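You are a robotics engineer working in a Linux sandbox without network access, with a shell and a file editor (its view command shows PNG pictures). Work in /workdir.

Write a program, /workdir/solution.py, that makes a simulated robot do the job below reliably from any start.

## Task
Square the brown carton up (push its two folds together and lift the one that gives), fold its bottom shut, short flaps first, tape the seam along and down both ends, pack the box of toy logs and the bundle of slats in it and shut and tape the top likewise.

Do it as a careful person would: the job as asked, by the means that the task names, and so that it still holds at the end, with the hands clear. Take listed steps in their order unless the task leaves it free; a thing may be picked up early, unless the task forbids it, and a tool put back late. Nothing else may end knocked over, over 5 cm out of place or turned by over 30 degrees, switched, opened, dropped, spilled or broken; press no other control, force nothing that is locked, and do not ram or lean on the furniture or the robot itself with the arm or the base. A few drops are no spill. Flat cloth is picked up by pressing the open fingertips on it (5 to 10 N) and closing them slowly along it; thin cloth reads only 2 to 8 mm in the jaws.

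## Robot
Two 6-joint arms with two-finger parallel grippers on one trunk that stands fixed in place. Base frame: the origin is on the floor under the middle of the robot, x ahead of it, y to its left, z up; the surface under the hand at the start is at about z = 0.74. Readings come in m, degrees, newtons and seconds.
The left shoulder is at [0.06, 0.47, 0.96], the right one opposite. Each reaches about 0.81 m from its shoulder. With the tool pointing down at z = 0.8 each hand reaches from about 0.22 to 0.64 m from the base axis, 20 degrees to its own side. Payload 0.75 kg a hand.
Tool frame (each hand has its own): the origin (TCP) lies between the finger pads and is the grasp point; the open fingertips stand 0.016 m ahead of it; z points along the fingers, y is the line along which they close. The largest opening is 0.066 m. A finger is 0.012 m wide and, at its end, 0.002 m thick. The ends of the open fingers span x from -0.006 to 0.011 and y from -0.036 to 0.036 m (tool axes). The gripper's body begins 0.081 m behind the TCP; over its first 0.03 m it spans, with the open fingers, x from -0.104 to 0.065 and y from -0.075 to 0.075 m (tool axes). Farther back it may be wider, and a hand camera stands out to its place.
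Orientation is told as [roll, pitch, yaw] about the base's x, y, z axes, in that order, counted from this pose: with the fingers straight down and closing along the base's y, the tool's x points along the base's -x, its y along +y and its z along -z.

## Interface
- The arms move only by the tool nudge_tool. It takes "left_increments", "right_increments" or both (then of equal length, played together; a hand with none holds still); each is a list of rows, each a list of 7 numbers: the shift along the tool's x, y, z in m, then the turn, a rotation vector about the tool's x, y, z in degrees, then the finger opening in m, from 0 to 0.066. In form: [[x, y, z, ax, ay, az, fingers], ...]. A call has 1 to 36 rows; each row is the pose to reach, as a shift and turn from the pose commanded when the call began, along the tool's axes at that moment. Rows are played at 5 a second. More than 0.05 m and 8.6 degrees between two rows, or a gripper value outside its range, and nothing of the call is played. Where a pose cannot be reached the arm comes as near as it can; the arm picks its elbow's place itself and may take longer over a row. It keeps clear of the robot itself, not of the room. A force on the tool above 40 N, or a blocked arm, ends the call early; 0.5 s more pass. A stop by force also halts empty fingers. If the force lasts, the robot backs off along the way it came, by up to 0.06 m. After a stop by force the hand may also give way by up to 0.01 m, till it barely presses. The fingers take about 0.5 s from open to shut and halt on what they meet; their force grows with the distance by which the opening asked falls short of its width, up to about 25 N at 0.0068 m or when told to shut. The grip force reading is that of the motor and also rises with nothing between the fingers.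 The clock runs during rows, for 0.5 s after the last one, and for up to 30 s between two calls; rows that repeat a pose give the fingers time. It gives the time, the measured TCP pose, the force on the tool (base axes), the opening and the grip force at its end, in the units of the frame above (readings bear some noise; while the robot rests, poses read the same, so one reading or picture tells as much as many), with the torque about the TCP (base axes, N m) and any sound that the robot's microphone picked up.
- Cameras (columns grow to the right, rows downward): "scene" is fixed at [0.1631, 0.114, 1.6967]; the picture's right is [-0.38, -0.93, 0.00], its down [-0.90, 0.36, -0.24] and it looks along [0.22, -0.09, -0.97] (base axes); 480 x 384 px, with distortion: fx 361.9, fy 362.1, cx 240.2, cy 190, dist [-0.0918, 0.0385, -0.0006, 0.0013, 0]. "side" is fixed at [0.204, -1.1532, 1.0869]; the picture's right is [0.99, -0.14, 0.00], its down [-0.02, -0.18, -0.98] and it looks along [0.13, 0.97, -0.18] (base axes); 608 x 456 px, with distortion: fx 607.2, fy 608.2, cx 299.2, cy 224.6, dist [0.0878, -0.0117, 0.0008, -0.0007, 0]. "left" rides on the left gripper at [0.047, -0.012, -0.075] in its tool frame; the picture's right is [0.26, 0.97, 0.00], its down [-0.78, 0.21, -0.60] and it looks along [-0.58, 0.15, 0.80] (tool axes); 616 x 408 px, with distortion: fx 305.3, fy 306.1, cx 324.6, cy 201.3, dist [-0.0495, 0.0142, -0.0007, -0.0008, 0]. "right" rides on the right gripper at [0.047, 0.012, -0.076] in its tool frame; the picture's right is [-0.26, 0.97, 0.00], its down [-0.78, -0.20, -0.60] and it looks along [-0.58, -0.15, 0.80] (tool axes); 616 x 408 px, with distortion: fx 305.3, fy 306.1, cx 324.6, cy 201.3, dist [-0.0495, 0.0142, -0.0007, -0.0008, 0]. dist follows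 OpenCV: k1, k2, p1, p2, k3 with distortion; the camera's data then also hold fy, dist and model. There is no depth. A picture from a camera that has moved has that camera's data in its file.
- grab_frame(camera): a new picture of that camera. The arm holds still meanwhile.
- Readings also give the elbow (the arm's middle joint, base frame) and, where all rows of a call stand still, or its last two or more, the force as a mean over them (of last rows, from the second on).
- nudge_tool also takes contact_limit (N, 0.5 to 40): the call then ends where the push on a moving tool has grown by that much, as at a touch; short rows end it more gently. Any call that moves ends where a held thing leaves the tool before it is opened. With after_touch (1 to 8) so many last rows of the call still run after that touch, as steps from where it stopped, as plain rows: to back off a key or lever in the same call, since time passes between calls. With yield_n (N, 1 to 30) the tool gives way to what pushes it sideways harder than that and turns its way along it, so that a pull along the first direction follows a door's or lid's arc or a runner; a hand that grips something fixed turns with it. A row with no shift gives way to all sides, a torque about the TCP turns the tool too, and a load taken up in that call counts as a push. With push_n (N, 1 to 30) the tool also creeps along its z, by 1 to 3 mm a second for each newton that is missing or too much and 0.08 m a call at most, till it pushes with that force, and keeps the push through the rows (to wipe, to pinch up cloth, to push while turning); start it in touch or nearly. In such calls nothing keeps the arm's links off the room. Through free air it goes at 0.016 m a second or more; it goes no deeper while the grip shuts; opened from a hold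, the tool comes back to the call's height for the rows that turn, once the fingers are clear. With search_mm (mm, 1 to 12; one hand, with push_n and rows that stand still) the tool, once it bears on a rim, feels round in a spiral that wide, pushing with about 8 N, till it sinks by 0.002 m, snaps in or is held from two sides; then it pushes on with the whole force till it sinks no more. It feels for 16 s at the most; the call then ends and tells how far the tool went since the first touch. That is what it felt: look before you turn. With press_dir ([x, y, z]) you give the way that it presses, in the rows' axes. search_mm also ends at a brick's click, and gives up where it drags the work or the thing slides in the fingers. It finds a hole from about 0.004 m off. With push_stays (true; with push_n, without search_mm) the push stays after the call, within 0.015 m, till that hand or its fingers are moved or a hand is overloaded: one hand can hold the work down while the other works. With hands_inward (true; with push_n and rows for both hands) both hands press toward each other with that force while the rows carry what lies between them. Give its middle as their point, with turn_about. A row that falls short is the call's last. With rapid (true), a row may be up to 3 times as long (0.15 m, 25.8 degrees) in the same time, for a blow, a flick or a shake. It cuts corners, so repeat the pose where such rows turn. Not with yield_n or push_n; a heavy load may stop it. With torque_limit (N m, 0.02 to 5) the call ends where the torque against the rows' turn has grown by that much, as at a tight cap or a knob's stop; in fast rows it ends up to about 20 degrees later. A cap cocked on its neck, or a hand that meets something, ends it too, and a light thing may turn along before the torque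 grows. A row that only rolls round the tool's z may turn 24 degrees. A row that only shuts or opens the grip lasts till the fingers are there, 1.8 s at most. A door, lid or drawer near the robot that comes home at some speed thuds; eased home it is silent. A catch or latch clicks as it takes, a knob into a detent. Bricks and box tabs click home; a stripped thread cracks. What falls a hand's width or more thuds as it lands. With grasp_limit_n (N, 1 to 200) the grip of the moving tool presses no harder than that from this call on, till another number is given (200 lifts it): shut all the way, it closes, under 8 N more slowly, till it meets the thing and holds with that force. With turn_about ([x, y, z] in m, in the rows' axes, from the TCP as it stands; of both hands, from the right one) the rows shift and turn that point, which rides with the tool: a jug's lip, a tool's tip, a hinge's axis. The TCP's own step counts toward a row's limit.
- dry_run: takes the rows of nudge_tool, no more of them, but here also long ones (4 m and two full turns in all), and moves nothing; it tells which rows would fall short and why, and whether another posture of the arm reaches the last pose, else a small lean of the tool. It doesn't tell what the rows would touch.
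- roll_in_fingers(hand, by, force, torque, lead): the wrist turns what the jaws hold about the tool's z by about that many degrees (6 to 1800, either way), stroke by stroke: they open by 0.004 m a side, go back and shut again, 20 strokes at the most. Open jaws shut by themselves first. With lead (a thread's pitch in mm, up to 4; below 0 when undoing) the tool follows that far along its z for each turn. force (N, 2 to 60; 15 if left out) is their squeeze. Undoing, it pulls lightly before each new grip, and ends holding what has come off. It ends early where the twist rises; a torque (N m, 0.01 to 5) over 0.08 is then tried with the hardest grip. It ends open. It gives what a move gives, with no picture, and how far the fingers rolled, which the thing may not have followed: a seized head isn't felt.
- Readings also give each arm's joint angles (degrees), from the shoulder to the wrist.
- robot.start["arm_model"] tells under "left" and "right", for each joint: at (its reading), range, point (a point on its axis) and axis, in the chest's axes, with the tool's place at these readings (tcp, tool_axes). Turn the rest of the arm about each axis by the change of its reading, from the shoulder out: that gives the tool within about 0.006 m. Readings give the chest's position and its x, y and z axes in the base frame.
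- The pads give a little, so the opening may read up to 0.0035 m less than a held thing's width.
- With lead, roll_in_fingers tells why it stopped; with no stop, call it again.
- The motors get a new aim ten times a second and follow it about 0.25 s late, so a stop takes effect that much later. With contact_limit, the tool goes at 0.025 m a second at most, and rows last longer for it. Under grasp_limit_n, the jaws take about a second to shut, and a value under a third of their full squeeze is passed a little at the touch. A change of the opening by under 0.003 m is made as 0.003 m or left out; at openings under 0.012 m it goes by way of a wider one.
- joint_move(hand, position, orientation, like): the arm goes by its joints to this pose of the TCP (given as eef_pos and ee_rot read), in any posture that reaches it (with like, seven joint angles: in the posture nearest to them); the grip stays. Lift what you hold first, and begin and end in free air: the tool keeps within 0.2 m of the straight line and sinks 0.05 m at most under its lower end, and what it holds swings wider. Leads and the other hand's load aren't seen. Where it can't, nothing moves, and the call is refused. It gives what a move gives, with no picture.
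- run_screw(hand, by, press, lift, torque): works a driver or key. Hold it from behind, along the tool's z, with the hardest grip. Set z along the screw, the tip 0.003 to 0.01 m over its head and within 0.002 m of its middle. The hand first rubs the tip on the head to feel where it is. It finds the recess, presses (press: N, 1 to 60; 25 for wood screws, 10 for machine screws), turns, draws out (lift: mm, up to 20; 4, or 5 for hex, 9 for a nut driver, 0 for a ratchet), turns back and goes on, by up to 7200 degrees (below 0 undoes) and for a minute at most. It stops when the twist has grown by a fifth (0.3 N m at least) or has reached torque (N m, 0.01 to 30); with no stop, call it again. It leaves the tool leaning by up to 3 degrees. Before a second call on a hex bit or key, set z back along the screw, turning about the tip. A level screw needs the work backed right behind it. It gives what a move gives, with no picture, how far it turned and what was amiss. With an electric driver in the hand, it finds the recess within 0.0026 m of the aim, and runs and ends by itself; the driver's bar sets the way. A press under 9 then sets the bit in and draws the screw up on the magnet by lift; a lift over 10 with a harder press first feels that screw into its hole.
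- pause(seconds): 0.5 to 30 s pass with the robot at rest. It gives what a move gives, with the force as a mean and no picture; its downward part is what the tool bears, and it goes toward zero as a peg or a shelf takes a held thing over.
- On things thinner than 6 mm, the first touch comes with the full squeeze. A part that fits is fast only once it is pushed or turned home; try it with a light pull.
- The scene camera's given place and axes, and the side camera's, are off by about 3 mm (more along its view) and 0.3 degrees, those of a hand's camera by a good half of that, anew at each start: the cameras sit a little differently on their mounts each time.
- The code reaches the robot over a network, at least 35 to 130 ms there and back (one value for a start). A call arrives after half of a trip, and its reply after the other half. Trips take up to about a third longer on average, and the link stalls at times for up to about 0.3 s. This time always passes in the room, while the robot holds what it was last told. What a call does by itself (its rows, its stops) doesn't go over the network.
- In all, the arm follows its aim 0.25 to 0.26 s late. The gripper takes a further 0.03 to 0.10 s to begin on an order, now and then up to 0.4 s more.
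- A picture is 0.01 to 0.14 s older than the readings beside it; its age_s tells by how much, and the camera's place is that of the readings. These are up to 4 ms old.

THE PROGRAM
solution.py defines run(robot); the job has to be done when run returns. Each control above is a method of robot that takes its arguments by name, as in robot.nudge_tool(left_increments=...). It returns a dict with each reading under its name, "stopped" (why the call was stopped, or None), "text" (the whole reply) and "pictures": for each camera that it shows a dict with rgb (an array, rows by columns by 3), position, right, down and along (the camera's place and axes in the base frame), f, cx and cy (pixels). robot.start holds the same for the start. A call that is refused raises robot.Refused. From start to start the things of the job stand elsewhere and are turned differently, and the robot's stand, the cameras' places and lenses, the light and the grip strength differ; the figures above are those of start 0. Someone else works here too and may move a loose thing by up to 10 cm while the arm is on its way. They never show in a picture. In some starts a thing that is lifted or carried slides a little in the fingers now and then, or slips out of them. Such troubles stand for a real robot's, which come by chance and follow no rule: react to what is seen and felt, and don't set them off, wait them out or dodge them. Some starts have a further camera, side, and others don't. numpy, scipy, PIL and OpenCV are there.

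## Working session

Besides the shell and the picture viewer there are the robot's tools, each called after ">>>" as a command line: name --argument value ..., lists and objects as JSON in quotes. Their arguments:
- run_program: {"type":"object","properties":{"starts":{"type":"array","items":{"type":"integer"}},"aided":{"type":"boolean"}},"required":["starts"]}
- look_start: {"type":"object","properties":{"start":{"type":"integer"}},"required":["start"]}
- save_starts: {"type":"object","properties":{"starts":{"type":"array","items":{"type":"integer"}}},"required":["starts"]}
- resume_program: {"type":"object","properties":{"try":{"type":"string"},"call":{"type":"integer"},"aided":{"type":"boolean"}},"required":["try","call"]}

Start 0 reads:
time_s: 0.0
left_eef_pos: [0.4004, 0.2435, 1.0094]
left_ee_rot: [0.4, 0.5, -0.1]
left_ft_force: [0.2, 1.1, -1.1]
left_moment: [0.02, -0.02, 0.03]
left_gripper_width: 0.0659
left_grasp_force: 0.1
left_joint angles: [33.6, 10.4, 0.0, 86.3, 0.0, 83.9, 33.5]
left_elbow: [0.154, 0.4071, 1.2441]
right_eef_pos: [0.3377, -0.1056, 0.9795]
right_ee_rot: [-0.6, 0.4, 0.1]
right_ft_force: [0.3, -0.3, 0.8]
right_moment: [-0.03, 0.02, -0.01]
right_gripper_width: 0.0659
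right_grasp_force: 0.0
right_joint angles: [52.7, 21.1, 0.0, 76.5, 0.0, 83.2, 52.5]
right_elbow: [0.1592, -0.3401, 1.2191]
chest position: [0.0001, 0.0002, 0.96]
chest axes: [[1.0, 0.0, 0.0], [0.0, 1.0, 0.0], [0.0, 0.0, 1.0]]
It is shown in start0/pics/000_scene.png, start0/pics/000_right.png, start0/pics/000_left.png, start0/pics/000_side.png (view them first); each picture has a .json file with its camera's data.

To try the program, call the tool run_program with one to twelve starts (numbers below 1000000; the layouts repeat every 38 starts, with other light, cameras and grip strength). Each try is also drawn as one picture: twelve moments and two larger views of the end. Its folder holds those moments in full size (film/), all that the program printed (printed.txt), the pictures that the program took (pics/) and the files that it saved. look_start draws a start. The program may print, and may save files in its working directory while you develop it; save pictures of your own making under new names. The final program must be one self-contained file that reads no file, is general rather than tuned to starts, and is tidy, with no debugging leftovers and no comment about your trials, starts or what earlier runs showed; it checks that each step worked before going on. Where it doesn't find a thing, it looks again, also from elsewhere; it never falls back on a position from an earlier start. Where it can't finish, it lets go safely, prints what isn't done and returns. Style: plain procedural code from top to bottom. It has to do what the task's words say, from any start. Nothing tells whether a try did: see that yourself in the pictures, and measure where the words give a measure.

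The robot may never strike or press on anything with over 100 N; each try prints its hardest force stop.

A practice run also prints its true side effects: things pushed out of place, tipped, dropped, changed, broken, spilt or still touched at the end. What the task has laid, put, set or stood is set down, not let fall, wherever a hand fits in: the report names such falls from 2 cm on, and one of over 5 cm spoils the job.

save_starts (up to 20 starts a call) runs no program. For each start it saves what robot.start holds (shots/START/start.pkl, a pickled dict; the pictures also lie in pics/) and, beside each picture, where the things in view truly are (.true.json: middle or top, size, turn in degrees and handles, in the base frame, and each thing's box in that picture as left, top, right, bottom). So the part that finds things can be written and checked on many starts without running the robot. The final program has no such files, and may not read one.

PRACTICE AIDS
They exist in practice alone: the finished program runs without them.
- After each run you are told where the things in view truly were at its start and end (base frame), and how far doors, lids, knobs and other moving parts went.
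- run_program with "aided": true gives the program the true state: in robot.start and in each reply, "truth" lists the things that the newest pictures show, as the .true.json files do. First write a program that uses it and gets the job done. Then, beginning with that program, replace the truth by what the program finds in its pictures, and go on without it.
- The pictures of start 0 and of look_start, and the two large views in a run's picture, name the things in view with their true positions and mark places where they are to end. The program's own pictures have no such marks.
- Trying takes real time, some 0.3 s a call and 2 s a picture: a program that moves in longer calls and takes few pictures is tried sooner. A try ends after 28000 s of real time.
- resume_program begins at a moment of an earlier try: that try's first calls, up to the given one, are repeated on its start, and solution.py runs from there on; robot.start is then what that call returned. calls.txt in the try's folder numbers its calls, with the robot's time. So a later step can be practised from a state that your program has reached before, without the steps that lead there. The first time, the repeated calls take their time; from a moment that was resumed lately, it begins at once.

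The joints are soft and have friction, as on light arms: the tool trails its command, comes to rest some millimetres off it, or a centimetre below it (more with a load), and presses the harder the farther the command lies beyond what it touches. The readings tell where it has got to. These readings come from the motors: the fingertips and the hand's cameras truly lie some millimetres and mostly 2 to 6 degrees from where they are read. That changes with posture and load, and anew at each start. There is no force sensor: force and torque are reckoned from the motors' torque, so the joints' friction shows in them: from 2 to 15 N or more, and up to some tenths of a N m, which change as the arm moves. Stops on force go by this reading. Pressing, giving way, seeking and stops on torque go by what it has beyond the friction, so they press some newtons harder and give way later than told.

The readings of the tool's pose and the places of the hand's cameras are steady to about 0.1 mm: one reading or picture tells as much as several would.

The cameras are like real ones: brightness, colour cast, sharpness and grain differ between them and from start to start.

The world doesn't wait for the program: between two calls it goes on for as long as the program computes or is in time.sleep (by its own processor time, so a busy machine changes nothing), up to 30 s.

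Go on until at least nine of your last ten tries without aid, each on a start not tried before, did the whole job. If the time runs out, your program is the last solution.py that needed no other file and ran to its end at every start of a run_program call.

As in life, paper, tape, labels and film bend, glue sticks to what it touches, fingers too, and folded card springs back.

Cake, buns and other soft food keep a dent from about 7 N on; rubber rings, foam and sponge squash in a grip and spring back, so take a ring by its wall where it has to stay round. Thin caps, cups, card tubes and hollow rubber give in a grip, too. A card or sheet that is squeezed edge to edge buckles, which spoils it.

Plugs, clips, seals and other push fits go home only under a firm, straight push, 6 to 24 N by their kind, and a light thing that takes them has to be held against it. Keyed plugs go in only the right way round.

```bash
cd /workdir; ls -laR . | head -50; for f in start0/pics/*.json; do echo $f; cat $f; echo; done; nproc; free -g; python3 -V
```

```text
.:
total 16
drwxr-xr-x  4 agent agent 4096 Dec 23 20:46 .
drwxr-xr-x 22 root  root  4096 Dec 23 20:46 ..
drwxr-xr-x  2 agent agent 4096 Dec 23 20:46 pics
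drwxr-xr-x  3 agent agent 4096 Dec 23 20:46 start0

./pics:
total 8
drwxr-xr-x 2 agent agent 4096 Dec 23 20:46 .
drwxr-xr-x 4 agent agent 4096 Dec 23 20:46 ..

./start0:
total 12
drwxr-xr-x 3 agent agent 4096 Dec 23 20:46 .
drwxr-xr-x 4 agent agent 4096 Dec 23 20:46 ..
drwxr-xr-x 2 agent agent 4096 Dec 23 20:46 pics

./start0/pics:
total 1256
drwxr-xr-x 2 agent agent   4096 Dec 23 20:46 .
drwxr-xr-x 3 agent agent   4096 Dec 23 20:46 ..
-rw-r--r-- 1 agent agent    277 Jan  1  1970 000_left.json
-rw-r--r-- 1 agent agent 312687 Jan  1  1970 000_left.png
-rw-r--r-- 1 agent agent    281 Jan  1  1970 000_right.json
-rw-r--r-- 1 agent agent 347951 Jan  1  1970 000_right.png
-rw-r--r-- 1 agent agent    277 Jan  1  1970 000_scene.json
-rw-r--r-- 1 agent agent 247607 Jan  1  1970 000_scene.png
-rw-r--r-- 1 agent agent    274 Jan  1  1970 000_side.json
-rw-r--r-- 1 agent agent 347551 Jan  1  1970 000_side.png
start0/pics/000_left.json
{"position": [0.3537, 0.2305, 1.0851], "right": [-0.2538, 0.9672, 0.0094], "down": [0.7806, 0.199, 0.5926], "along": [0.5713, 0.1577, -0.8055], "f": 305.3, "cx": 324.6, "cy": 201.3, "fy": 306.1, "dist": [-0.0495, 0.0142, -0.0007, -0.0008, 0], "model": "radial", "age_s": 0.042}
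start0/pics/000_right.json
{"position": [0.2923, -0.0926, 1.0556], "right": [0.2543, 0.9671, -0.0107], "down": [0.7804, -0.1986, 0.5929], "along": [0.5713, -0.1592, -0.8052], "f": 305.3, "cx": 324.6, "cy": 201.3, "fy": 306.1, "dist": [-0.0495, 0.0142, -0.0007, -0.0008, 0], "model": "radial", "age_s": 0.025}
start0/pics/000_scene.json
{"position": [0.1631, 0.114, 1.6967], "right": [-0.3754, -0.9268, 0.0], "down": [-0.8994, 0.3643, -0.2416], "along": [0.2239, -0.0907, -0.9704], "f": 361.9, "cx": 240.2, "cy": 190.0, "fy": 362.1, "dist": [-0.0918, 0.0385, -0.0006, 0.0013, 0], "model": "radial", "age_s": 0.082}
start0/pics/000_side.json
{"position": [0.204, -1.1532, 1.0869], "right": [0.9907, -0.136, 0.0], "down": [-0.0245, -0.1784, -0.9837], "along": [0.1338, 0.9745, -0.18], "f": 607.2, "cx": 299.2, "cy": 224.6, "fy": 608.2, "dist": [0.0878, -0.0117, 0.0008, -0.0007, 0], "model": "radial", "age_s": 0.071}
2
               total        used        free      shared  buff/cache   available
Mem:               3           0           3           0           0           3
Swap:              0           0           0
Python 3.13.15
```

View /workdir/start0/pics/000_scene.png

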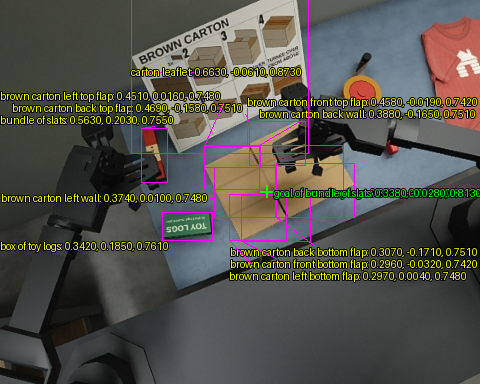

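View /workdir/start0/pics/000_right.png

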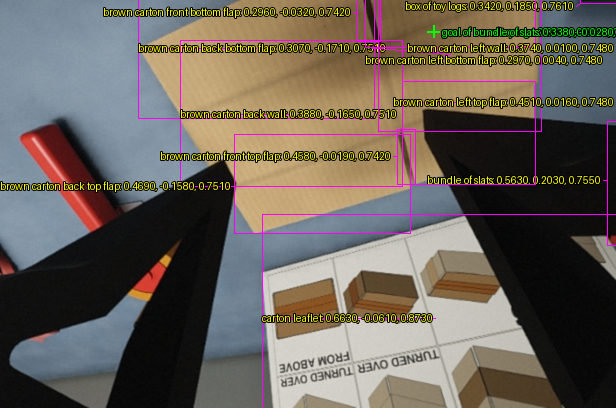

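View /workdir/start0/pics/000_left.png

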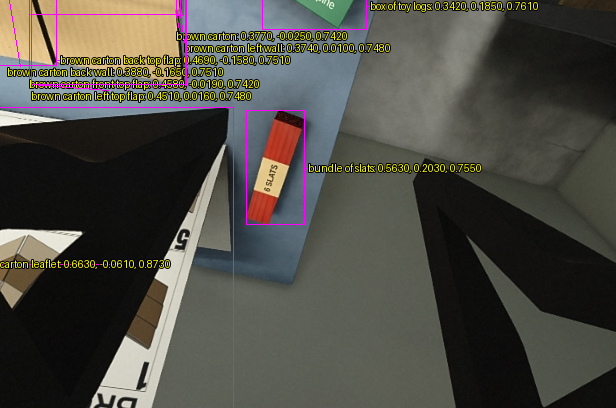

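View /workdir/start0/pics/000_side.png

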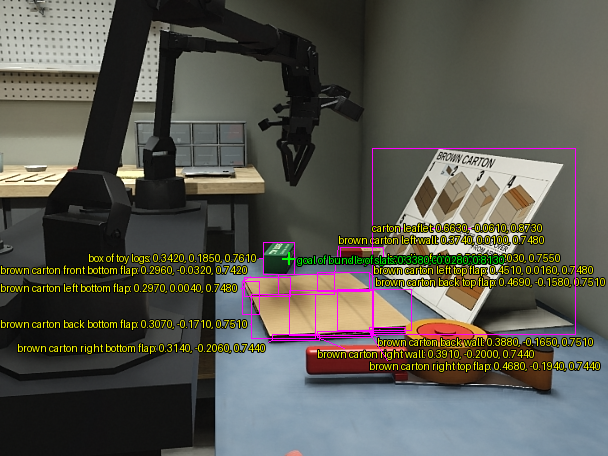

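>>> save_starts --starts '[0,1,2,3,4,5,6,7,8,9,10,11,12,13,14,15,16,17,18,19]'

```text
shots/0: start.pkl, pics/000_scene.true.json, pics/000_right.true.json, pics/000_left.true.json, pics/000_side.true.json
shots/1: start.pkl, pics/000_scene.true.json, pics/000_right.true.json, pics/000_left.true.json, pics/000_side.true.json
shots/2: start.pkl, pics/000_scene.true.json, pics/000_right.true.json, pics/000_left.true.json, pics/000_side.true.json
shots/3: start.pkl, pics/000_scene.true.json, pics/000_right.true.json, pics/000_left.true.json, pics/000_side.true.json
shots/4: start.pkl, pics/000_scene.true.json, pics/000_right.true.json, pics/000_left.true.json, pics/000_side.true.json
shots/5: start.pkl, pics/000_scene.true.json, pics/000_right.true.json, pics/000_left.true.json, pics/000_side.true.json
shots/6: start.pkl, pics/000_scene.true.json, pics/000_right.true.json, pics/000_left.true.json, pics/000_side.true.json
shots/7: start.pkl, pics/000_scene.true.json, pics/000_right.true.json, pics/000_left.true.json, pics/000_side.true.json
shots/8: start.pkl, pics/000_scene.true.json, pics/000_right.true.json, pics/000_left.true.json, pics/000_side.true.json
shots/9: start.pkl, pics/000_scene.true.json, pics/000_right.true.json, pics/000_left.true.json, pics/000_side.true.json
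shots/10: start.pkl, pics/000_scene.true.json, pics/000_right.true.json, pics/000_left.true.json, pics/000_side.true.json
shots/11: start.pkl, pics/000_scene.true.json, pics/000_right.true.json, pics/000_left.true.json, pics/000_side.true.json
shots/12: start.pkl, pics/000_scene.true.json, pics/000_right.true.json, pics/000_left.true.json, pics/000_side.true.json
shots/13: start.pkl, pics/000_scene.true.json, pics/000_right.true.json, pics/000_left.true.json, pics/000_side.true.json
shots/14: start.pkl, pics/000_scene.true.json, pics/000_right.true.json, pics/000_left.true.json, pics/000_side.true.json
shots/15: start.pkl, pics/000_scene.true.json, pics/000_right.true.json, pics/000_left.true.json, pics/000_side.true.json
shots/16: start.pkl, pics/000_scene.true.json, pics/000_right.true.json, pics/000_left.true.json, pics/000_side.true.json
shots/17: start.pkl, pics/000_scene.true.json, pics/000_right.true.json, pics/000_left.true.json, pics/000_side.true.json
shots/18: start.pkl, pics/000_scene.true.json, pics/000_right.true.json, pics/000_left.true.json, pics/000_side.true.json
shots/19: start.pkl, pics/000_scene.true.json, pics/000_right.true.json, pics/000_left.true.json, pics/000_side.true.json
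```

>>> save_starts --starts '[20,21,22,23,24,25,26,27,28,29,30,31,32,33,34,35,36,37]'

```text
shots/20: start.pkl, pics/000_scene.true.json, pics/000_right.true.json, pics/000_left.true.json, pics/000_side.true.json
shots/21: start.pkl, pics/000_scene.true.json, pics/000_right.true.json, pics/000_left.true.json, pics/000_side.true.json
shots/22: start.pkl, pics/000_scene.true.json, pics/000_right.true.json, pics/000_left.true.json, pics/000_side.true.json
shots/23: start.pkl, pics/000_scene.true.json, pics/000_right.true.json, pics/000_left.true.json, pics/000_side.true.json
shots/24: start.pkl, pics/000_scene.true.json, pics/000_right.true.json, pics/000_left.true.json, pics/000_side.true.json
shots/25: start.pkl, pics/000_scene.true.json, pics/000_right.true.json, pics/000_left.true.json, pics/000_side.true.json
shots/26: start.pkl, pics/000_scene.true.json, pics/000_right.true.json, pics/000_left.true.json, pics/000_side.true.json
shots/27: start.pkl, pics/000_scene.true.json, pics/000_right.true.json, pics/000_left.true.json, pics/000_side.true.json
shots/28: start.pkl, pics/000_scene.true.json, pics/000_right.true.json, pics/000_left.true.json, pics/000_side.true.json
shots/29: start.pkl, pics/000_scene.true.json, pics/000_right.true.json, pics/000_left.true.json, pics/000_side.true.json
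shots/30: start.pkl, pics/000_scene.true.json, pics/000_right.true.json, pics/000_left.true.json, pics/000_side.true.json
shots/31: start.pkl, pics/000_scene.true.json, pics/000_right.true.json, pics/000_left.true.json, pics/000_side.true.json
shots/32: start.pkl, pics/000_scene.true.json, pics/000_right.true.json, pics/000_left.true.json, pics/000_side.true.json
shots/33: start.pkl, pics/000_scene.true.json, pics/000_right.true.json, pics/000_left.true.json, pics/000_side.true.json
shots/34: start.pkl, pics/000_scene.true.json, pics/000_right.true.json, pics/000_left.true.json, pics/000_side.true.json
shots/35: start.pkl, pics/000_scene.true.json, pics/000_right.true.json, pics/000_left.true.json, pics/000_side.true.json
shots/36: start.pkl, pics/000_scene.true.json, pics/000_right.true.json, pics/000_left.true.json, pics/000_side.true.json
shots/37: start.pkl, pics/000_scene.true.json, pics/000_right.true.json, pics/000_left.true.json, pics/000_side.true.json
```

```bash
cd /workdir; ls shots/0 shots/0/pics; for c in scene side right left; do echo == $c; cat shots/0/pics/000_$c.true.json; echo; done; python3 -c "
import pickle
d=pickle.load(open('shots/0/start.pkl','rb'))
for k,v in d.items():
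    if k=='pictures': 
        for c,p in v.items(): print(c,{kk:(vv.shape if hasattr(vv,'shape') else vv) for kk,vv in p.items()})
    else: print(k,':',v)
"
```

```text
shots/0:
pics
start.pkl

shots/0/pics:
000_left.json
000_left.png
000_left.true.json
000_right.json
000_right.png
000_right.true.json
000_scene.json
000_scene.png
000_scene.true.json
000_side.json
000_side.png
000_side.true.json
== scene
{"time_s": 0.0, "things": [{"name": "brown carton", "centre": [0.377, -0.025, 0.742], "size": [0.21, 0.091, 0.004], "yaw": -85.0, "tilt": 0, "foot_top_z": [0.74, 0.743]}, {"name": "box of toy logs", "centre": [0.342, 0.185, 0.761], "size": [0.125, 0.052, 0.042], "yaw": 74.0, "tilt": 0, "foot_top_z": [0.74, 0.782], "box": [162, 212, 212, 240]}, {"name": "brown carton inside", "top": [0.338, -0.028, 0.813], "size": [0.198, 0.128], "yaw": -85.0}, {"name": "bundle of slats", "centre": [0.563, 0.203, 0.755], "size": [0.15, 0.032, 0.03], "yaw": 174.0, "tilt": 0, "foot_top_z": [0.74, 0.77], "box": [141, 128, 167, 182]}, {"name": "brown carton back bottom flap", "centre": [0.307, -0.171, 0.751], "handles": [[0.282, -0.207, 0.751]], "moves": "turns", "axis": [0.08, -1.0, 0.0], "pivot": [0.343, -0.168, 0.751], "now": 0.0, "shut_open": [90.0, 0.0], "box": [276, 163, 354, 217]}, {"name": "brown carton back wall", "centre": [0.388, -0.165, 0.751], "moves": "turns", "axis": [-1.0, -0.08, 0.0], "pivot": [0.396, -0.269, 0.749], "now": 178.0, "shut_open": [90.0, 0.0], "box": [259, 145, 343, 195]}, {"name": "brown carton front bottom flap", "centre": [0.296, -0.032, 0.742], "handles": [[0.266, 0.0, 0.742]], "moves": "turns", "axis": [-0.08, 1.0, 0.0], "pivot": [0.332, -0.029, 0.742], "now": 0.0, "shut_open": [90.0, 0.0], "box": [241, 195, 310, 241]}, {"name": "brown carton right bottom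 flap", "centre": [0.314, -0.206, 0.744], "handles": [[0.285, -0.186, 0.743]], "moves": "turns", "axis": [-0.08, 1.0, -0.03], "pivot": [0.349, -0.203, 0.744], "now": -0.0, "shut_open": [90.0, 0.0]}, {"name": "brown carton right wall", "centre": [0.391, -0.2, 0.744], "moves": "turns", "axis": [-1.0, -0.08, 0.0], "pivot": [0.385, -0.13, 0.743], "now": 2.0, "shut_open": [90.0, 0.0]}, {"name": "brown carton left bottom flap", "centre": [0.297, 0.004, 0.748], "handles": [[0.272, -0.021, 0.749]], "moves": "turns", "axis": [0.08, -1.0, 0.03], "pivot": [0.333, 0.006, 0.748], "now": 0.0, "shut_open": [90.0, 0.0], "box": [229, 194, 286, 240]}, {"name": "brown carton left wall", "centre": [0.374, 0.01, 0.748], "moves": "turns", "axis": [-1.0, -0.08, 0.0], "pivot": [0.38, -0.06, 0.749], "now": 2.0, "shut_open": [90.0, 0.0], "box": [214, 167, 275, 217]}, {"name": "brown carton back top flap", "centre": [0.469, -0.158, 0.751], "handles": [[0.496, -0.156, 0.751]], "moves": "turns", "axis": [-0.08, 1.0, 0.0], "pivot": [0.434, -0.161, 0.751], "now": 0.0, "shut_open": [90.0, 0.0], "box": [249, 121, 305, 165]}, {"name": "brown carton right top flap", "centre": [0.468, -0.194, 0.744], "handles": [[0.495, -0.192, 0.744]], "moves": "turns", "axis": [0.08, -1.0, 0.03], "pivot": [0.432, -0.197, 0.744], "now": -0.0, "shut_open": [90.0, 0.0]}, {"name": "brown carton front top flap", "centre": [0.458, -0.019, 0.742], "handles": [[0.485, -0.017, 0.742]], "moves": "turns", "axis": [0.08, -1.0, 0.0], "pivot": [0.423, -0.022, 0.742], "now": 0.0, "shut_open": [90.0, 0.0], "box": [204, 145, 260, 167]}, {"name": "brown carton left top flap", "centre": [0.451, 0.016, 0.748], "handles": [[0.479, 0.018, 0.748]], "moves": "turns", "axis": [-0.08, 1.0, -0.03], "pivot": [0.416, 0.013, 0.748], "now": 0.0, "shut_open":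 [90.0, 0.0], "box": [204, 146, 259, 189]}, {"name": "carton leaflet", "centre": [0.663, -0.061, 0.873], "size": [0.42, 0.193, 0.265], "yaw": -84.0, "tilt": 0, "foot_top_z": [0.74, 1.005], "box": [131, -11, 308, 153]}]}
== side
{"time_s": 0.0, "things": [{"name": "brown carton", "centre": [0.377, -0.025, 0.742], "size": [0.21, 0.091, 0.004], "yaw": -85.0, "tilt": 0, "foot_top_z": [0.74, 0.743]}, {"name": "box of toy logs", "centre": [0.342, 0.185, 0.761], "size": [0.125, 0.052, 0.042], "yaw": 74.0, "tilt": 0, "foot_top_z": [0.74, 0.782], "box": [263, 242, 294, 274]}, {"name": "brown carton inside", "top": [0.338, -0.028, 0.813], "size": [0.198, 0.128], "yaw": -85.0}, {"name": "bundle of slats", "centre": [0.563, 0.203, 0.755], "size": [0.15, 0.032, 0.03], "yaw": 174.0, "tilt": 0, "foot_top_z": [0.74, 0.77], "box": [340, 247, 383, 264]}, {"name": "brown carton back bottom flap", "centre": [0.307, -0.171, 0.751], "handles": [[0.282, -0.207, 0.751]], "moves": "turns", "axis": [0.08, -1.0, 0.0], "pivot": [0.343, -0.168, 0.751], "now": 0.0, "shut_open": [90.0, 0.0], "box": [251, 294, 315, 338]}, {"name": "brown carton back wall", "centre": [0.388, -0.165, 0.751], "moves": "turns", "axis": [-1.0, -0.08, 0.0], "pivot": [0.396, -0.269, 0.749], "now": 178.0, "shut_open": [90.0, 0.0], "box": [289, 290, 373, 335]}, {"name": "brown carton front bottom flap", "centre": [0.296, -0.032, 0.742], "handles": [[0.266, 0.0, 0.742]], "moves": "turns", "axis": [-0.08, 1.0, 0.0], "pivot": [0.332, -0.029, 0.742], "now": 0.0, "shut_open": [90.0, 0.0], "box": [242, 281, 259, 314]}, {"name": "brown carton right bottom flap", "centre": [0.314, -0.206, 0.744], "handles": [[0.285, -0.186, 0.743]], "moves": "turns", "axis": [-0.08, 1.0, -0.03], "pivot": [0.349, -0.203, 0.744], "now": -0.0, "shut_open":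 [90.0, 0.0], "box": [272, 334, 319, 340]}, {"name": "brown carton right wall", "centre": [0.391, -0.2, 0.744], "moves": "turns", "axis": [-1.0, -0.08, 0.0], "pivot": [0.385, -0.13, 0.743], "now": 2.0, "shut_open": [90.0, 0.0], "box": [317, 331, 371, 337]}, {"name": "brown carton left bottom flap", "centre": [0.297, 0.004, 0.748], "handles": [[0.272, -0.021, 0.749]], "moves": "turns", "axis": [0.08, -1.0, 0.03], "pivot": [0.333, 0.006, 0.748], "now": 0.0, "shut_open": [90.0, 0.0], "box": [244, 277, 290, 296]}, {"name": "brown carton left wall", "centre": [0.374, 0.01, 0.748], "moves": "turns", "axis": [-1.0, -0.08, 0.0], "pivot": [0.38, -0.06, 0.749], "now": 2.0, "shut_open": [90.0, 0.0], "box": [278, 274, 334, 294]}, {"name": "brown carton back top flap", "centre": [0.469, -0.158, 0.751], "handles": [[0.496, -0.156, 0.751]], "moves": "turns", "axis": [-0.08, 1.0, 0.0], "pivot": [0.434, -0.161, 0.751], "now": 0.0, "shut_open": [90.0, 0.0], "box": [337, 289, 411, 330]}, {"name": "brown carton right top flap", "centre": [0.468, -0.194, 0.744], "handles": [[0.495, -0.192, 0.744]], "moves": "turns", "axis": [0.08, -1.0, 0.03], "pivot": [0.432, -0.197, 0.744], "now": -0.0, "shut_open": [90.0, 0.0], "box": [369, 327, 405, 332]}, {"name": "brown carton front top flap", "centre": [0.458, -0.019, 0.742], "handles": [[0.485, -0.017, 0.742]], "moves": "turns", "axis": [0.08, -1.0, 0.0], "pivot": [0.423, -0.022, 0.742], "now": 0.0, "shut_open": [90.0, 0.0]}, {"name": "brown carton left top flap", "centre": [0.451, 0.016, 0.748], "handles": [[0.479, 0.018, 0.748]], "moves": "turns", "axis": [-0.08, 1.0, -0.03], "pivot": [0.416, 0.013, 0.748], "now": 0.0, "shut_open": [90.0, 0.0], "box": [317, 272, 369, 291]}, {"name": "carton leaflet", "centre": [0.663, -0.061, 0.873], "size": [0.42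, 0.193, 0.265], "yaw": -84.0, "tilt": 0, "foot_top_z": [0.74, 1.005], "box": [372, 148, 575, 334]}]}
== right
{"time_s": 0.0, "things": [{"name": "brown carton", "centre": [0.377, -0.025, 0.742], "size": [0.21, 0.091, 0.004], "yaw": -85.0, "tilt": 0, "foot_top_z": [0.74, 0.743]}, {"name": "box of toy logs", "centre": [0.342, 0.185, 0.761], "size": [0.125, 0.052, 0.042], "yaw": 74.0, "tilt": 0, "foot_top_z": [0.74, 0.782], "box": [580, -17, 650, 3]}, {"name": "brown carton inside", "top": [0.338, -0.028, 0.813], "size": [0.198, 0.128], "yaw": -85.0}, {"name": "bundle of slats", "centre": [0.563, 0.203, 0.755], "size": [0.15, 0.032, 0.03], "yaw": 174.0, "tilt": 0, "foot_top_z": [0.74, 0.77], "box": [607, 121, 651, 245]}, {"name": "brown carton back bottom flap", "centre": [0.307, -0.171, 0.751], "handles": [[0.282, -0.207, 0.751]], "moves": "turns", "axis": [0.08, -1.0, 0.0], "pivot": [0.343, -0.168, 0.751], "now": 0.0, "shut_open": [90.0, 0.0], "box": [138, -21, 374, 118]}, {"name": "brown carton back wall", "centre": [0.388, -0.165, 0.751], "moves": "turns", "axis": [-1.0, -0.08, 0.0], "pivot": [0.396, -0.269, 0.749], "now": 178.0, "shut_open": [90.0, 0.0], "box": [180, 40, 402, 186]}, {"name": "brown carton front bottom flap", "centre": [0.296, -0.032, 0.742], "handles": [[0.266, 0.0, 0.742]], "moves": "turns", "axis": [-0.08, 1.0, 0.0], "pivot": [0.332, -0.029, 0.742], "now": 0.0, "shut_open": [90.0, 0.0], "box": [357, -21, 380, 41]}, {"name": "brown carton right bottom flap", "centre": [0.314, -0.206, 0.744], "handles": [[0.285, -0.186, 0.743]], "moves": "turns", "axis": [-0.08, 1.0, -0.03], "pivot": [0.349, -0.203, 0.744], "now": -0.0, "shut_open": [90.0, 0.0]}, {"name": "brown carton right wall", "centre": [0.391, -0.2, 0.744], "moves": "turns", "axis": [-1.0, -0.08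, 0.0], "pivot": [0.385, -0.13, 0.743], "now": 2.0, "shut_open": [90.0, 0.0]}, {"name": "brown carton left bottom flap", "centre": [0.297, 0.004, 0.748], "handles": [[0.272, -0.021, 0.749]], "moves": "turns", "axis": [0.08, -1.0, 0.03], "pivot": [0.333, 0.006, 0.748], "now": 0.0, "shut_open": [90.0, 0.0], "box": [365, -21, 535, 47]}, {"name": "brown carton left wall", "centre": [0.374, 0.01, 0.748], "moves": "turns", "axis": [-1.0, -0.08, 0.0], "pivot": [0.38, -0.06, 0.749], "now": 2.0, "shut_open": [90.0, 0.0], "box": [378, -20, 541, 131]}, {"name": "brown carton back top flap", "centre": [0.469, -0.158, 0.751], "handles": [[0.496, -0.156, 0.751]], "moves": "turns", "axis": [-0.08, 1.0, 0.0], "pivot": [0.434, -0.161, 0.751], "now": 0.0, "shut_open": [90.0, 0.0], "box": [234, 134, 410, 233]}, {"name": "brown carton right top flap", "centre": [0.468, -0.194, 0.744], "handles": [[0.495, -0.192, 0.744]], "moves": "turns", "axis": [0.08, -1.0, 0.03], "pivot": [0.432, -0.197, 0.744], "now": -0.0, "shut_open": [90.0, 0.0]}, {"name": "brown carton front top flap", "centre": [0.458, -0.019, 0.742], "handles": [[0.485, -0.017, 0.742]], "moves": "turns", "axis": [0.08, -1.0, 0.0], "pivot": [0.423, -0.022, 0.742], "now": 0.0, "shut_open": [90.0, 0.0], "box": [397, 129, 415, 184]}, {"name": "brown carton left top flap", "centre": [0.451, 0.016, 0.748], "handles": [[0.479, 0.018, 0.748]], "moves": "turns", "axis": [-0.08, 1.0, -0.03], "pivot": [0.416, 0.013, 0.748], "now": 0.0, "shut_open": [90.0, 0.0], "box": [402, 81, 535, 184]}, {"name": "carton leaflet", "centre": [0.663, -0.061, 0.873], "size": [0.42, 0.193, 0.265], "yaw": -84.0, "tilt": 0, "foot_top_z": [0.74, 1.005], "box": [262, 214, 651, 423]}]}
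== left
{"time_s": 0.0, "things": [{"name": "brown carton", "centre": [0.377, -0.025, 0.742], "size": [0.21, 0.091, 0.004], "yaw": -85.0, "tilt": 0, "foot_top_z": [0.74, 0.743], "box": [176, -20, 183, 15]}, {"name": "box of toy logs", "centre": [0.342, 0.185, 0.761], "size": [0.125, 0.052, 0.042], "yaw": 74.0, "tilt": 0, "foot_top_z": [0.74, 0.782], "box": [262, -21, 366, 29]}, {"name": "brown carton inside", "top": [0.338, -0.028, 0.813], "size": [0.198, 0.128], "yaw": -85.0}, {"name": "bundle of slats", "centre": [0.563, 0.203, 0.755], "size": [0.15, 0.032, 0.03], "yaw": 174.0, "tilt": 0, "foot_top_z": [0.74, 0.77], "box": [246, 110, 304, 224]}, {"name": "brown carton back bottom flap", "centre": [0.307, -0.171, 0.751], "handles": [[0.282, -0.207, 0.751]], "moves": "turns", "axis": [0.08, -1.0, 0.0], "pivot": [0.343, -0.168, 0.751], "now": 0.0, "shut_open": [90.0, 0.0]}, {"name": "brown carton back wall", "centre": [0.388, -0.165, 0.751], "moves": "turns", "axis": [-1.0, -0.08, 0.0], "pivot": [0.396, -0.269, 0.749], "now": 178.0, "shut_open": [90.0, 0.0], "box": [7, -18, 34, -11]}, {"name": "brown carton front bottom flap", "centre": [0.296, -0.032, 0.742], "handles": [[0.266, 0.0, 0.742]], "moves": "turns", "axis": [-0.08, 1.0, 0.0], "pivot": [0.332, -0.029, 0.742], "now": 0.0, "shut_open": [90.0, 0.0]}, {"name": "brown carton right bottom flap", "centre": [0.314, -0.206, 0.744], "handles": [[0.285, -0.186, 0.743]], "moves": "turns", "axis": [-0.08, 1.0, -0.03], "pivot": [0.349, -0.203, 0.744], "now": -0.0, "shut_open": [90.0, 0.0]}, {"name": "brown carton right wall", "centre": [0.391, -0.2, 0.744], "moves": "turns", "axis": [-1.0, -0.08, 0.0], "pivot": [0.385, -0.13, 0.743], "now": 2.0, "shut_open": [90.0, 0.0]}, {"name": "brown carton left bottom flap", "centre": [0.297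, 0.004, 0.748], "handles": [[0.272, -0.021, 0.749]], "moves": "turns", "axis": [0.08, -1.0, 0.03], "pivot": [0.333, 0.006, 0.748], "now": 0.0, "shut_open": [90.0, 0.0]}, {"name": "brown carton left wall", "centre": [0.374, 0.01, 0.748], "moves": "turns", "axis": [-1.0, -0.08, 0.0], "pivot": [0.38, -0.06, 0.749], "now": 2.0, "shut_open": [90.0, 0.0], "box": [29, -20, 180, 14]}, {"name": "brown carton back top flap", "centre": [0.469, -0.158, 0.751], "handles": [[0.496, -0.156, 0.751]], "moves": "turns", "axis": [-0.08, 1.0, 0.0], "pivot": [0.434, -0.161, 0.751], "now": 0.0, "shut_open": [90.0, 0.0], "box": [-3, -18, 56, 65]}, {"name": "brown carton right top flap", "centre": [0.468, -0.194, 0.744], "handles": [[0.495, -0.192, 0.744]], "moves": "turns", "axis": [0.08, -1.0, 0.03], "pivot": [0.432, -0.197, 0.744], "now": -0.0, "shut_open": [90.0, 0.0]}, {"name": "brown carton front top flap", "centre": [0.458, -0.019, 0.742], "handles": [[0.485, -0.017, 0.742]], "moves": "turns", "axis": [0.08, -1.0, 0.0], "pivot": [0.423, -0.022, 0.742], "now": 0.0, "shut_open": [90.0, 0.0], "box": [29, -15, 186, 87]}, {"name": "brown carton left top flap", "centre": [0.451, 0.016, 0.748], "handles": [[0.479, 0.018, 0.748]], "moves": "turns", "axis": [-0.08, 1.0, -0.03], "pivot": [0.416, 0.013, 0.748], "now": 0.0, "shut_open": [90.0, 0.0], "box": [31, -19, 185, 84]}, {"name": "carton leaflet", "centre": [0.663, -0.061, 0.873], "size": [0.42, 0.193, 0.265], "yaw": -84.0, "tilt": 0, "foot_top_z": [0.74, 1.005], "box": [-3, 107, 233, 423]}]}
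stopped : None
text : time_s: 0.0
left_eef_pos: [0.4004, 0.2435, 1.0094]
left_ee_rot: [0.4, 0.5, -0.1]
left_ft_force: [0.2, 1.1, -1.1]
left_moment: [0.02, -0.02, 0.03]
left_gripper_width: 0.0659
left_grasp_force: 0.1
left_joint angles: [33.6, 10.4, 0.0, 86.3, 0.0, 83.9, 33.5]
left_elbow: [0.154, 0.4071, 1.2441]
right_eef_pos: [0.3377, -0.1056, 0.9795]
right_ee_rot: [-0.6, 0.4, 0.1]
right_ft_force: [0.3, -0.3, 0.8]
right_moment: [-0.03, 0.02, -0.01]
right_gripper_width: 0.0659
right_grasp_force: 0.0
right_joint angles: [52.7, 21.1, 0.0, 76.5, 0.0, 83.2, 52.5]
right_elbow: [0.1592, -0.3401, 1.2191]
chest position: [0.0001, 0.0002, 0.96]
chest axes: [[1.0, 0.0, 0.0], [0.0, 1.0, 0.0], [0.0, 0.0, 1.0]]
time_s : 0.0
left_eef_pos : [0.4004, 0.2435, 1.0094]
left_ee_rot : [0.4, 0.5, -0.1]
left_ft_force : [0.2, 1.1, -1.1]
left_moment : [0.02, -0.02, 0.03]
left_gripper_width : 0.0659
left_grasp_force : 0.1
left_joint angles : [33.6, 10.4, 0.0, 86.3, 0.0, 83.9, 33.5]
left_elbow : [0.154, 0.4071, 1.2441]
right_eef_pos : [0.3377, -0.1056, 0.9795]
right_ee_rot : [-0.6, 0.4, 0.1]
right_ft_force : [0.3, -0.3, 0.8]
right_moment : [-0.03, 0.02, -0.01]
right_gripper_width : 0.0659
right_grasp_force : 0.0
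right_joint angles : [52.7, 21.1, 0.0, 76.5, 0.0, 83.2, 52.5]
right_elbow : [0.1592, -0.3401, 1.2191]
chest position : [0.0001, 0.0002, 0.96]
chest axes : [[1.0, 0.0, 0.0], [0.0, 1.0, 0.0], [0.0, 0.0, 1.0]]
scene {'position': (3,), 'right': (3,), 'down': (3,), 'along': (3,), 'f': 361.9, 'cx': 240.2, 'cy': 190.0, 'fy': 362.1, 'dist': (5,), 'model': 'radial', 'age_s': 0.082, 'rgb': (384, 480, 3)}
right {'position': (3,), 'right': (3,), 'down': (3,), 'along': (3,), 'f': 305.3, 'cx': 324.6, 'cy': 201.3, 'fy': 306.1, 'dist': (5,), 'model': 'radial', 'age_s': 0.025, 'rgb': (408, 616, 3)}
left {'position': (3,), 'right': (3,), 'down': (3,), 'along': (3,), 'f': 305.3, 'cx': 324.6, 'cy': 201.3, 'fy': 306.1, 'dist': (5,), 'model': 'radial', 'age_s': 0.042, 'rgb': (408, 616, 3)}
side {'position': (3,), 'right': (3,), 'down': (3,), 'along': (3,), 'f': 607.2, 'cx': 299.2, 'cy': 224.6, 'fy': 608.2, 'dist': (5,), 'model': 'radial', 'age_s': 0.071, 'rgb': (456, 608, 3)}
arm_model : {'left': {'at': [33.64, 10.43, 0.0, 86.33, -0.04, 83.87, 33.49], 'range': [[-175.0, 175.0], [-104.0, 70.0], [0.0, 0.0], [2.0, 178.0], [-175.0, 175.0], [-105.0, 126.0], [-175.0, 175.0]], 'point': [[0.06, 0.47, -0.048], [0.06, 0.47, 0.0], [0.06, 0.47, 0.0], [0.154, 0.4075, 0.2843], [0.3193, 0.2974, 0.2608], [0.402, 0.2424, 0.249], [0.4011, 0.2431, 0.1443]], 'axis': [[0.0, 0.0, -1.0], [0.554, 0.8325, 0.0], [0.0, 0.0, 0.0], [0.554, 0.8325, 0.0], [-0.8267, 0.5502, 0.1176], [0.5541, 0.8325, 0.0006], [0.0087, -0.0066, 0.9999]], 'slides': [False, False, False, False, False, False, False], 'tcp': [0.4003, 0.2437, 0.0493], 'tool_axes': [[-1.0, 0.0018, 0.0079], [0.0019, 1.0, 0.0065], [-0.0079, 0.0065, -0.9999]]}, 'right': {'at': [52.69, 21.06, 0.0, 76.49, 0.03, 83.21, 52.49], 'range': [[-175.0, 175.0], [-104.0, 70.0], [0.0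, 0.0], [2.0, 178.0], [-175.0, 175.0], [-105.0, 126.0], [-175.0, 175.0]], 'point': [[0.06, -0.47, -0.048], [0.06, -0.47, 0.0], [0.06, -0.47, 0.0], [0.159, -0.3401, 0.2586], [0.2792, -0.1824, 0.2323], [0.3393, -0.1035, 0.2192], [0.3384, -0.1046, 0.1144]], 'axis': [[0.0, 0.0, 1.0], [-0.7954, 0.6061, 0.0], [0.0, 0.0, 0.0], [-0.7954, 0.6061, 0.0], [0.6009, 0.7885, -0.1314], [-0.7953, 0.6062, 0.0005], [-0.0084, -0.0102, -0.9999]], 'slides': [False, False, False, False, False, False, False], 'tcp': [0.3377, -0.1056, 0.0194], 'tool_axes': [[-1.0, -0.0025, 0.0077], [-0.0026, 0.9999, -0.0102], [-0.0076, -0.0102, -0.9999]]}}
```

```bash
cd /workdir; mkdir -p v tools; cat > tools/mont.py <<'E'
import sys
from PIL import Image, ImageDraw
def mont(files,out,cols=3,scale=1.0,labels=None,crop=None):
    ims=[Image.open(f).convert('RGB') for f in files]
    if crop: ims=[i.crop(crop) for i in ims]
    ims=[i.resize((int(i.width*scale),int(i.height*scale)),Image.LANCZOS) for i in ims]
    w=max(i.width for i in ims);h=max(i.height for i in ims)
    rows=(len(ims)+cols-1)//cols
    M=Image.new('RGB',(w*cols,h*rows))
    for k,i in enumerate(ims):
        d=ImageDraw.Draw(i); d.text((3,3),labels[k] if labels else '/'.join(files[k].split('/')[-3:]),fill=(255,255,0))
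        M.paste(i,((k%cols)*w,(k//cols)*h))
    M.save(out)
if __name__=='__main__':
    mont(sys.argv[4:],sys.argv[1],int(sys.argv[2]),float(sys.argv[3]))
E
python3 tools/mont.py v/a.png 1 3 shots/0/pics/000_scene.png
python3 tools/mont.py v/b.png 1 2.5 shots/0/pics/000_side.png
python3 tools/mont.py v/c.png 4 1 $(for i in 1 2 3 4 5 6 7 8 9 10 11 12; do echo shots/$i/pics/000_scene.png; done)
```

```text
(no output)
```

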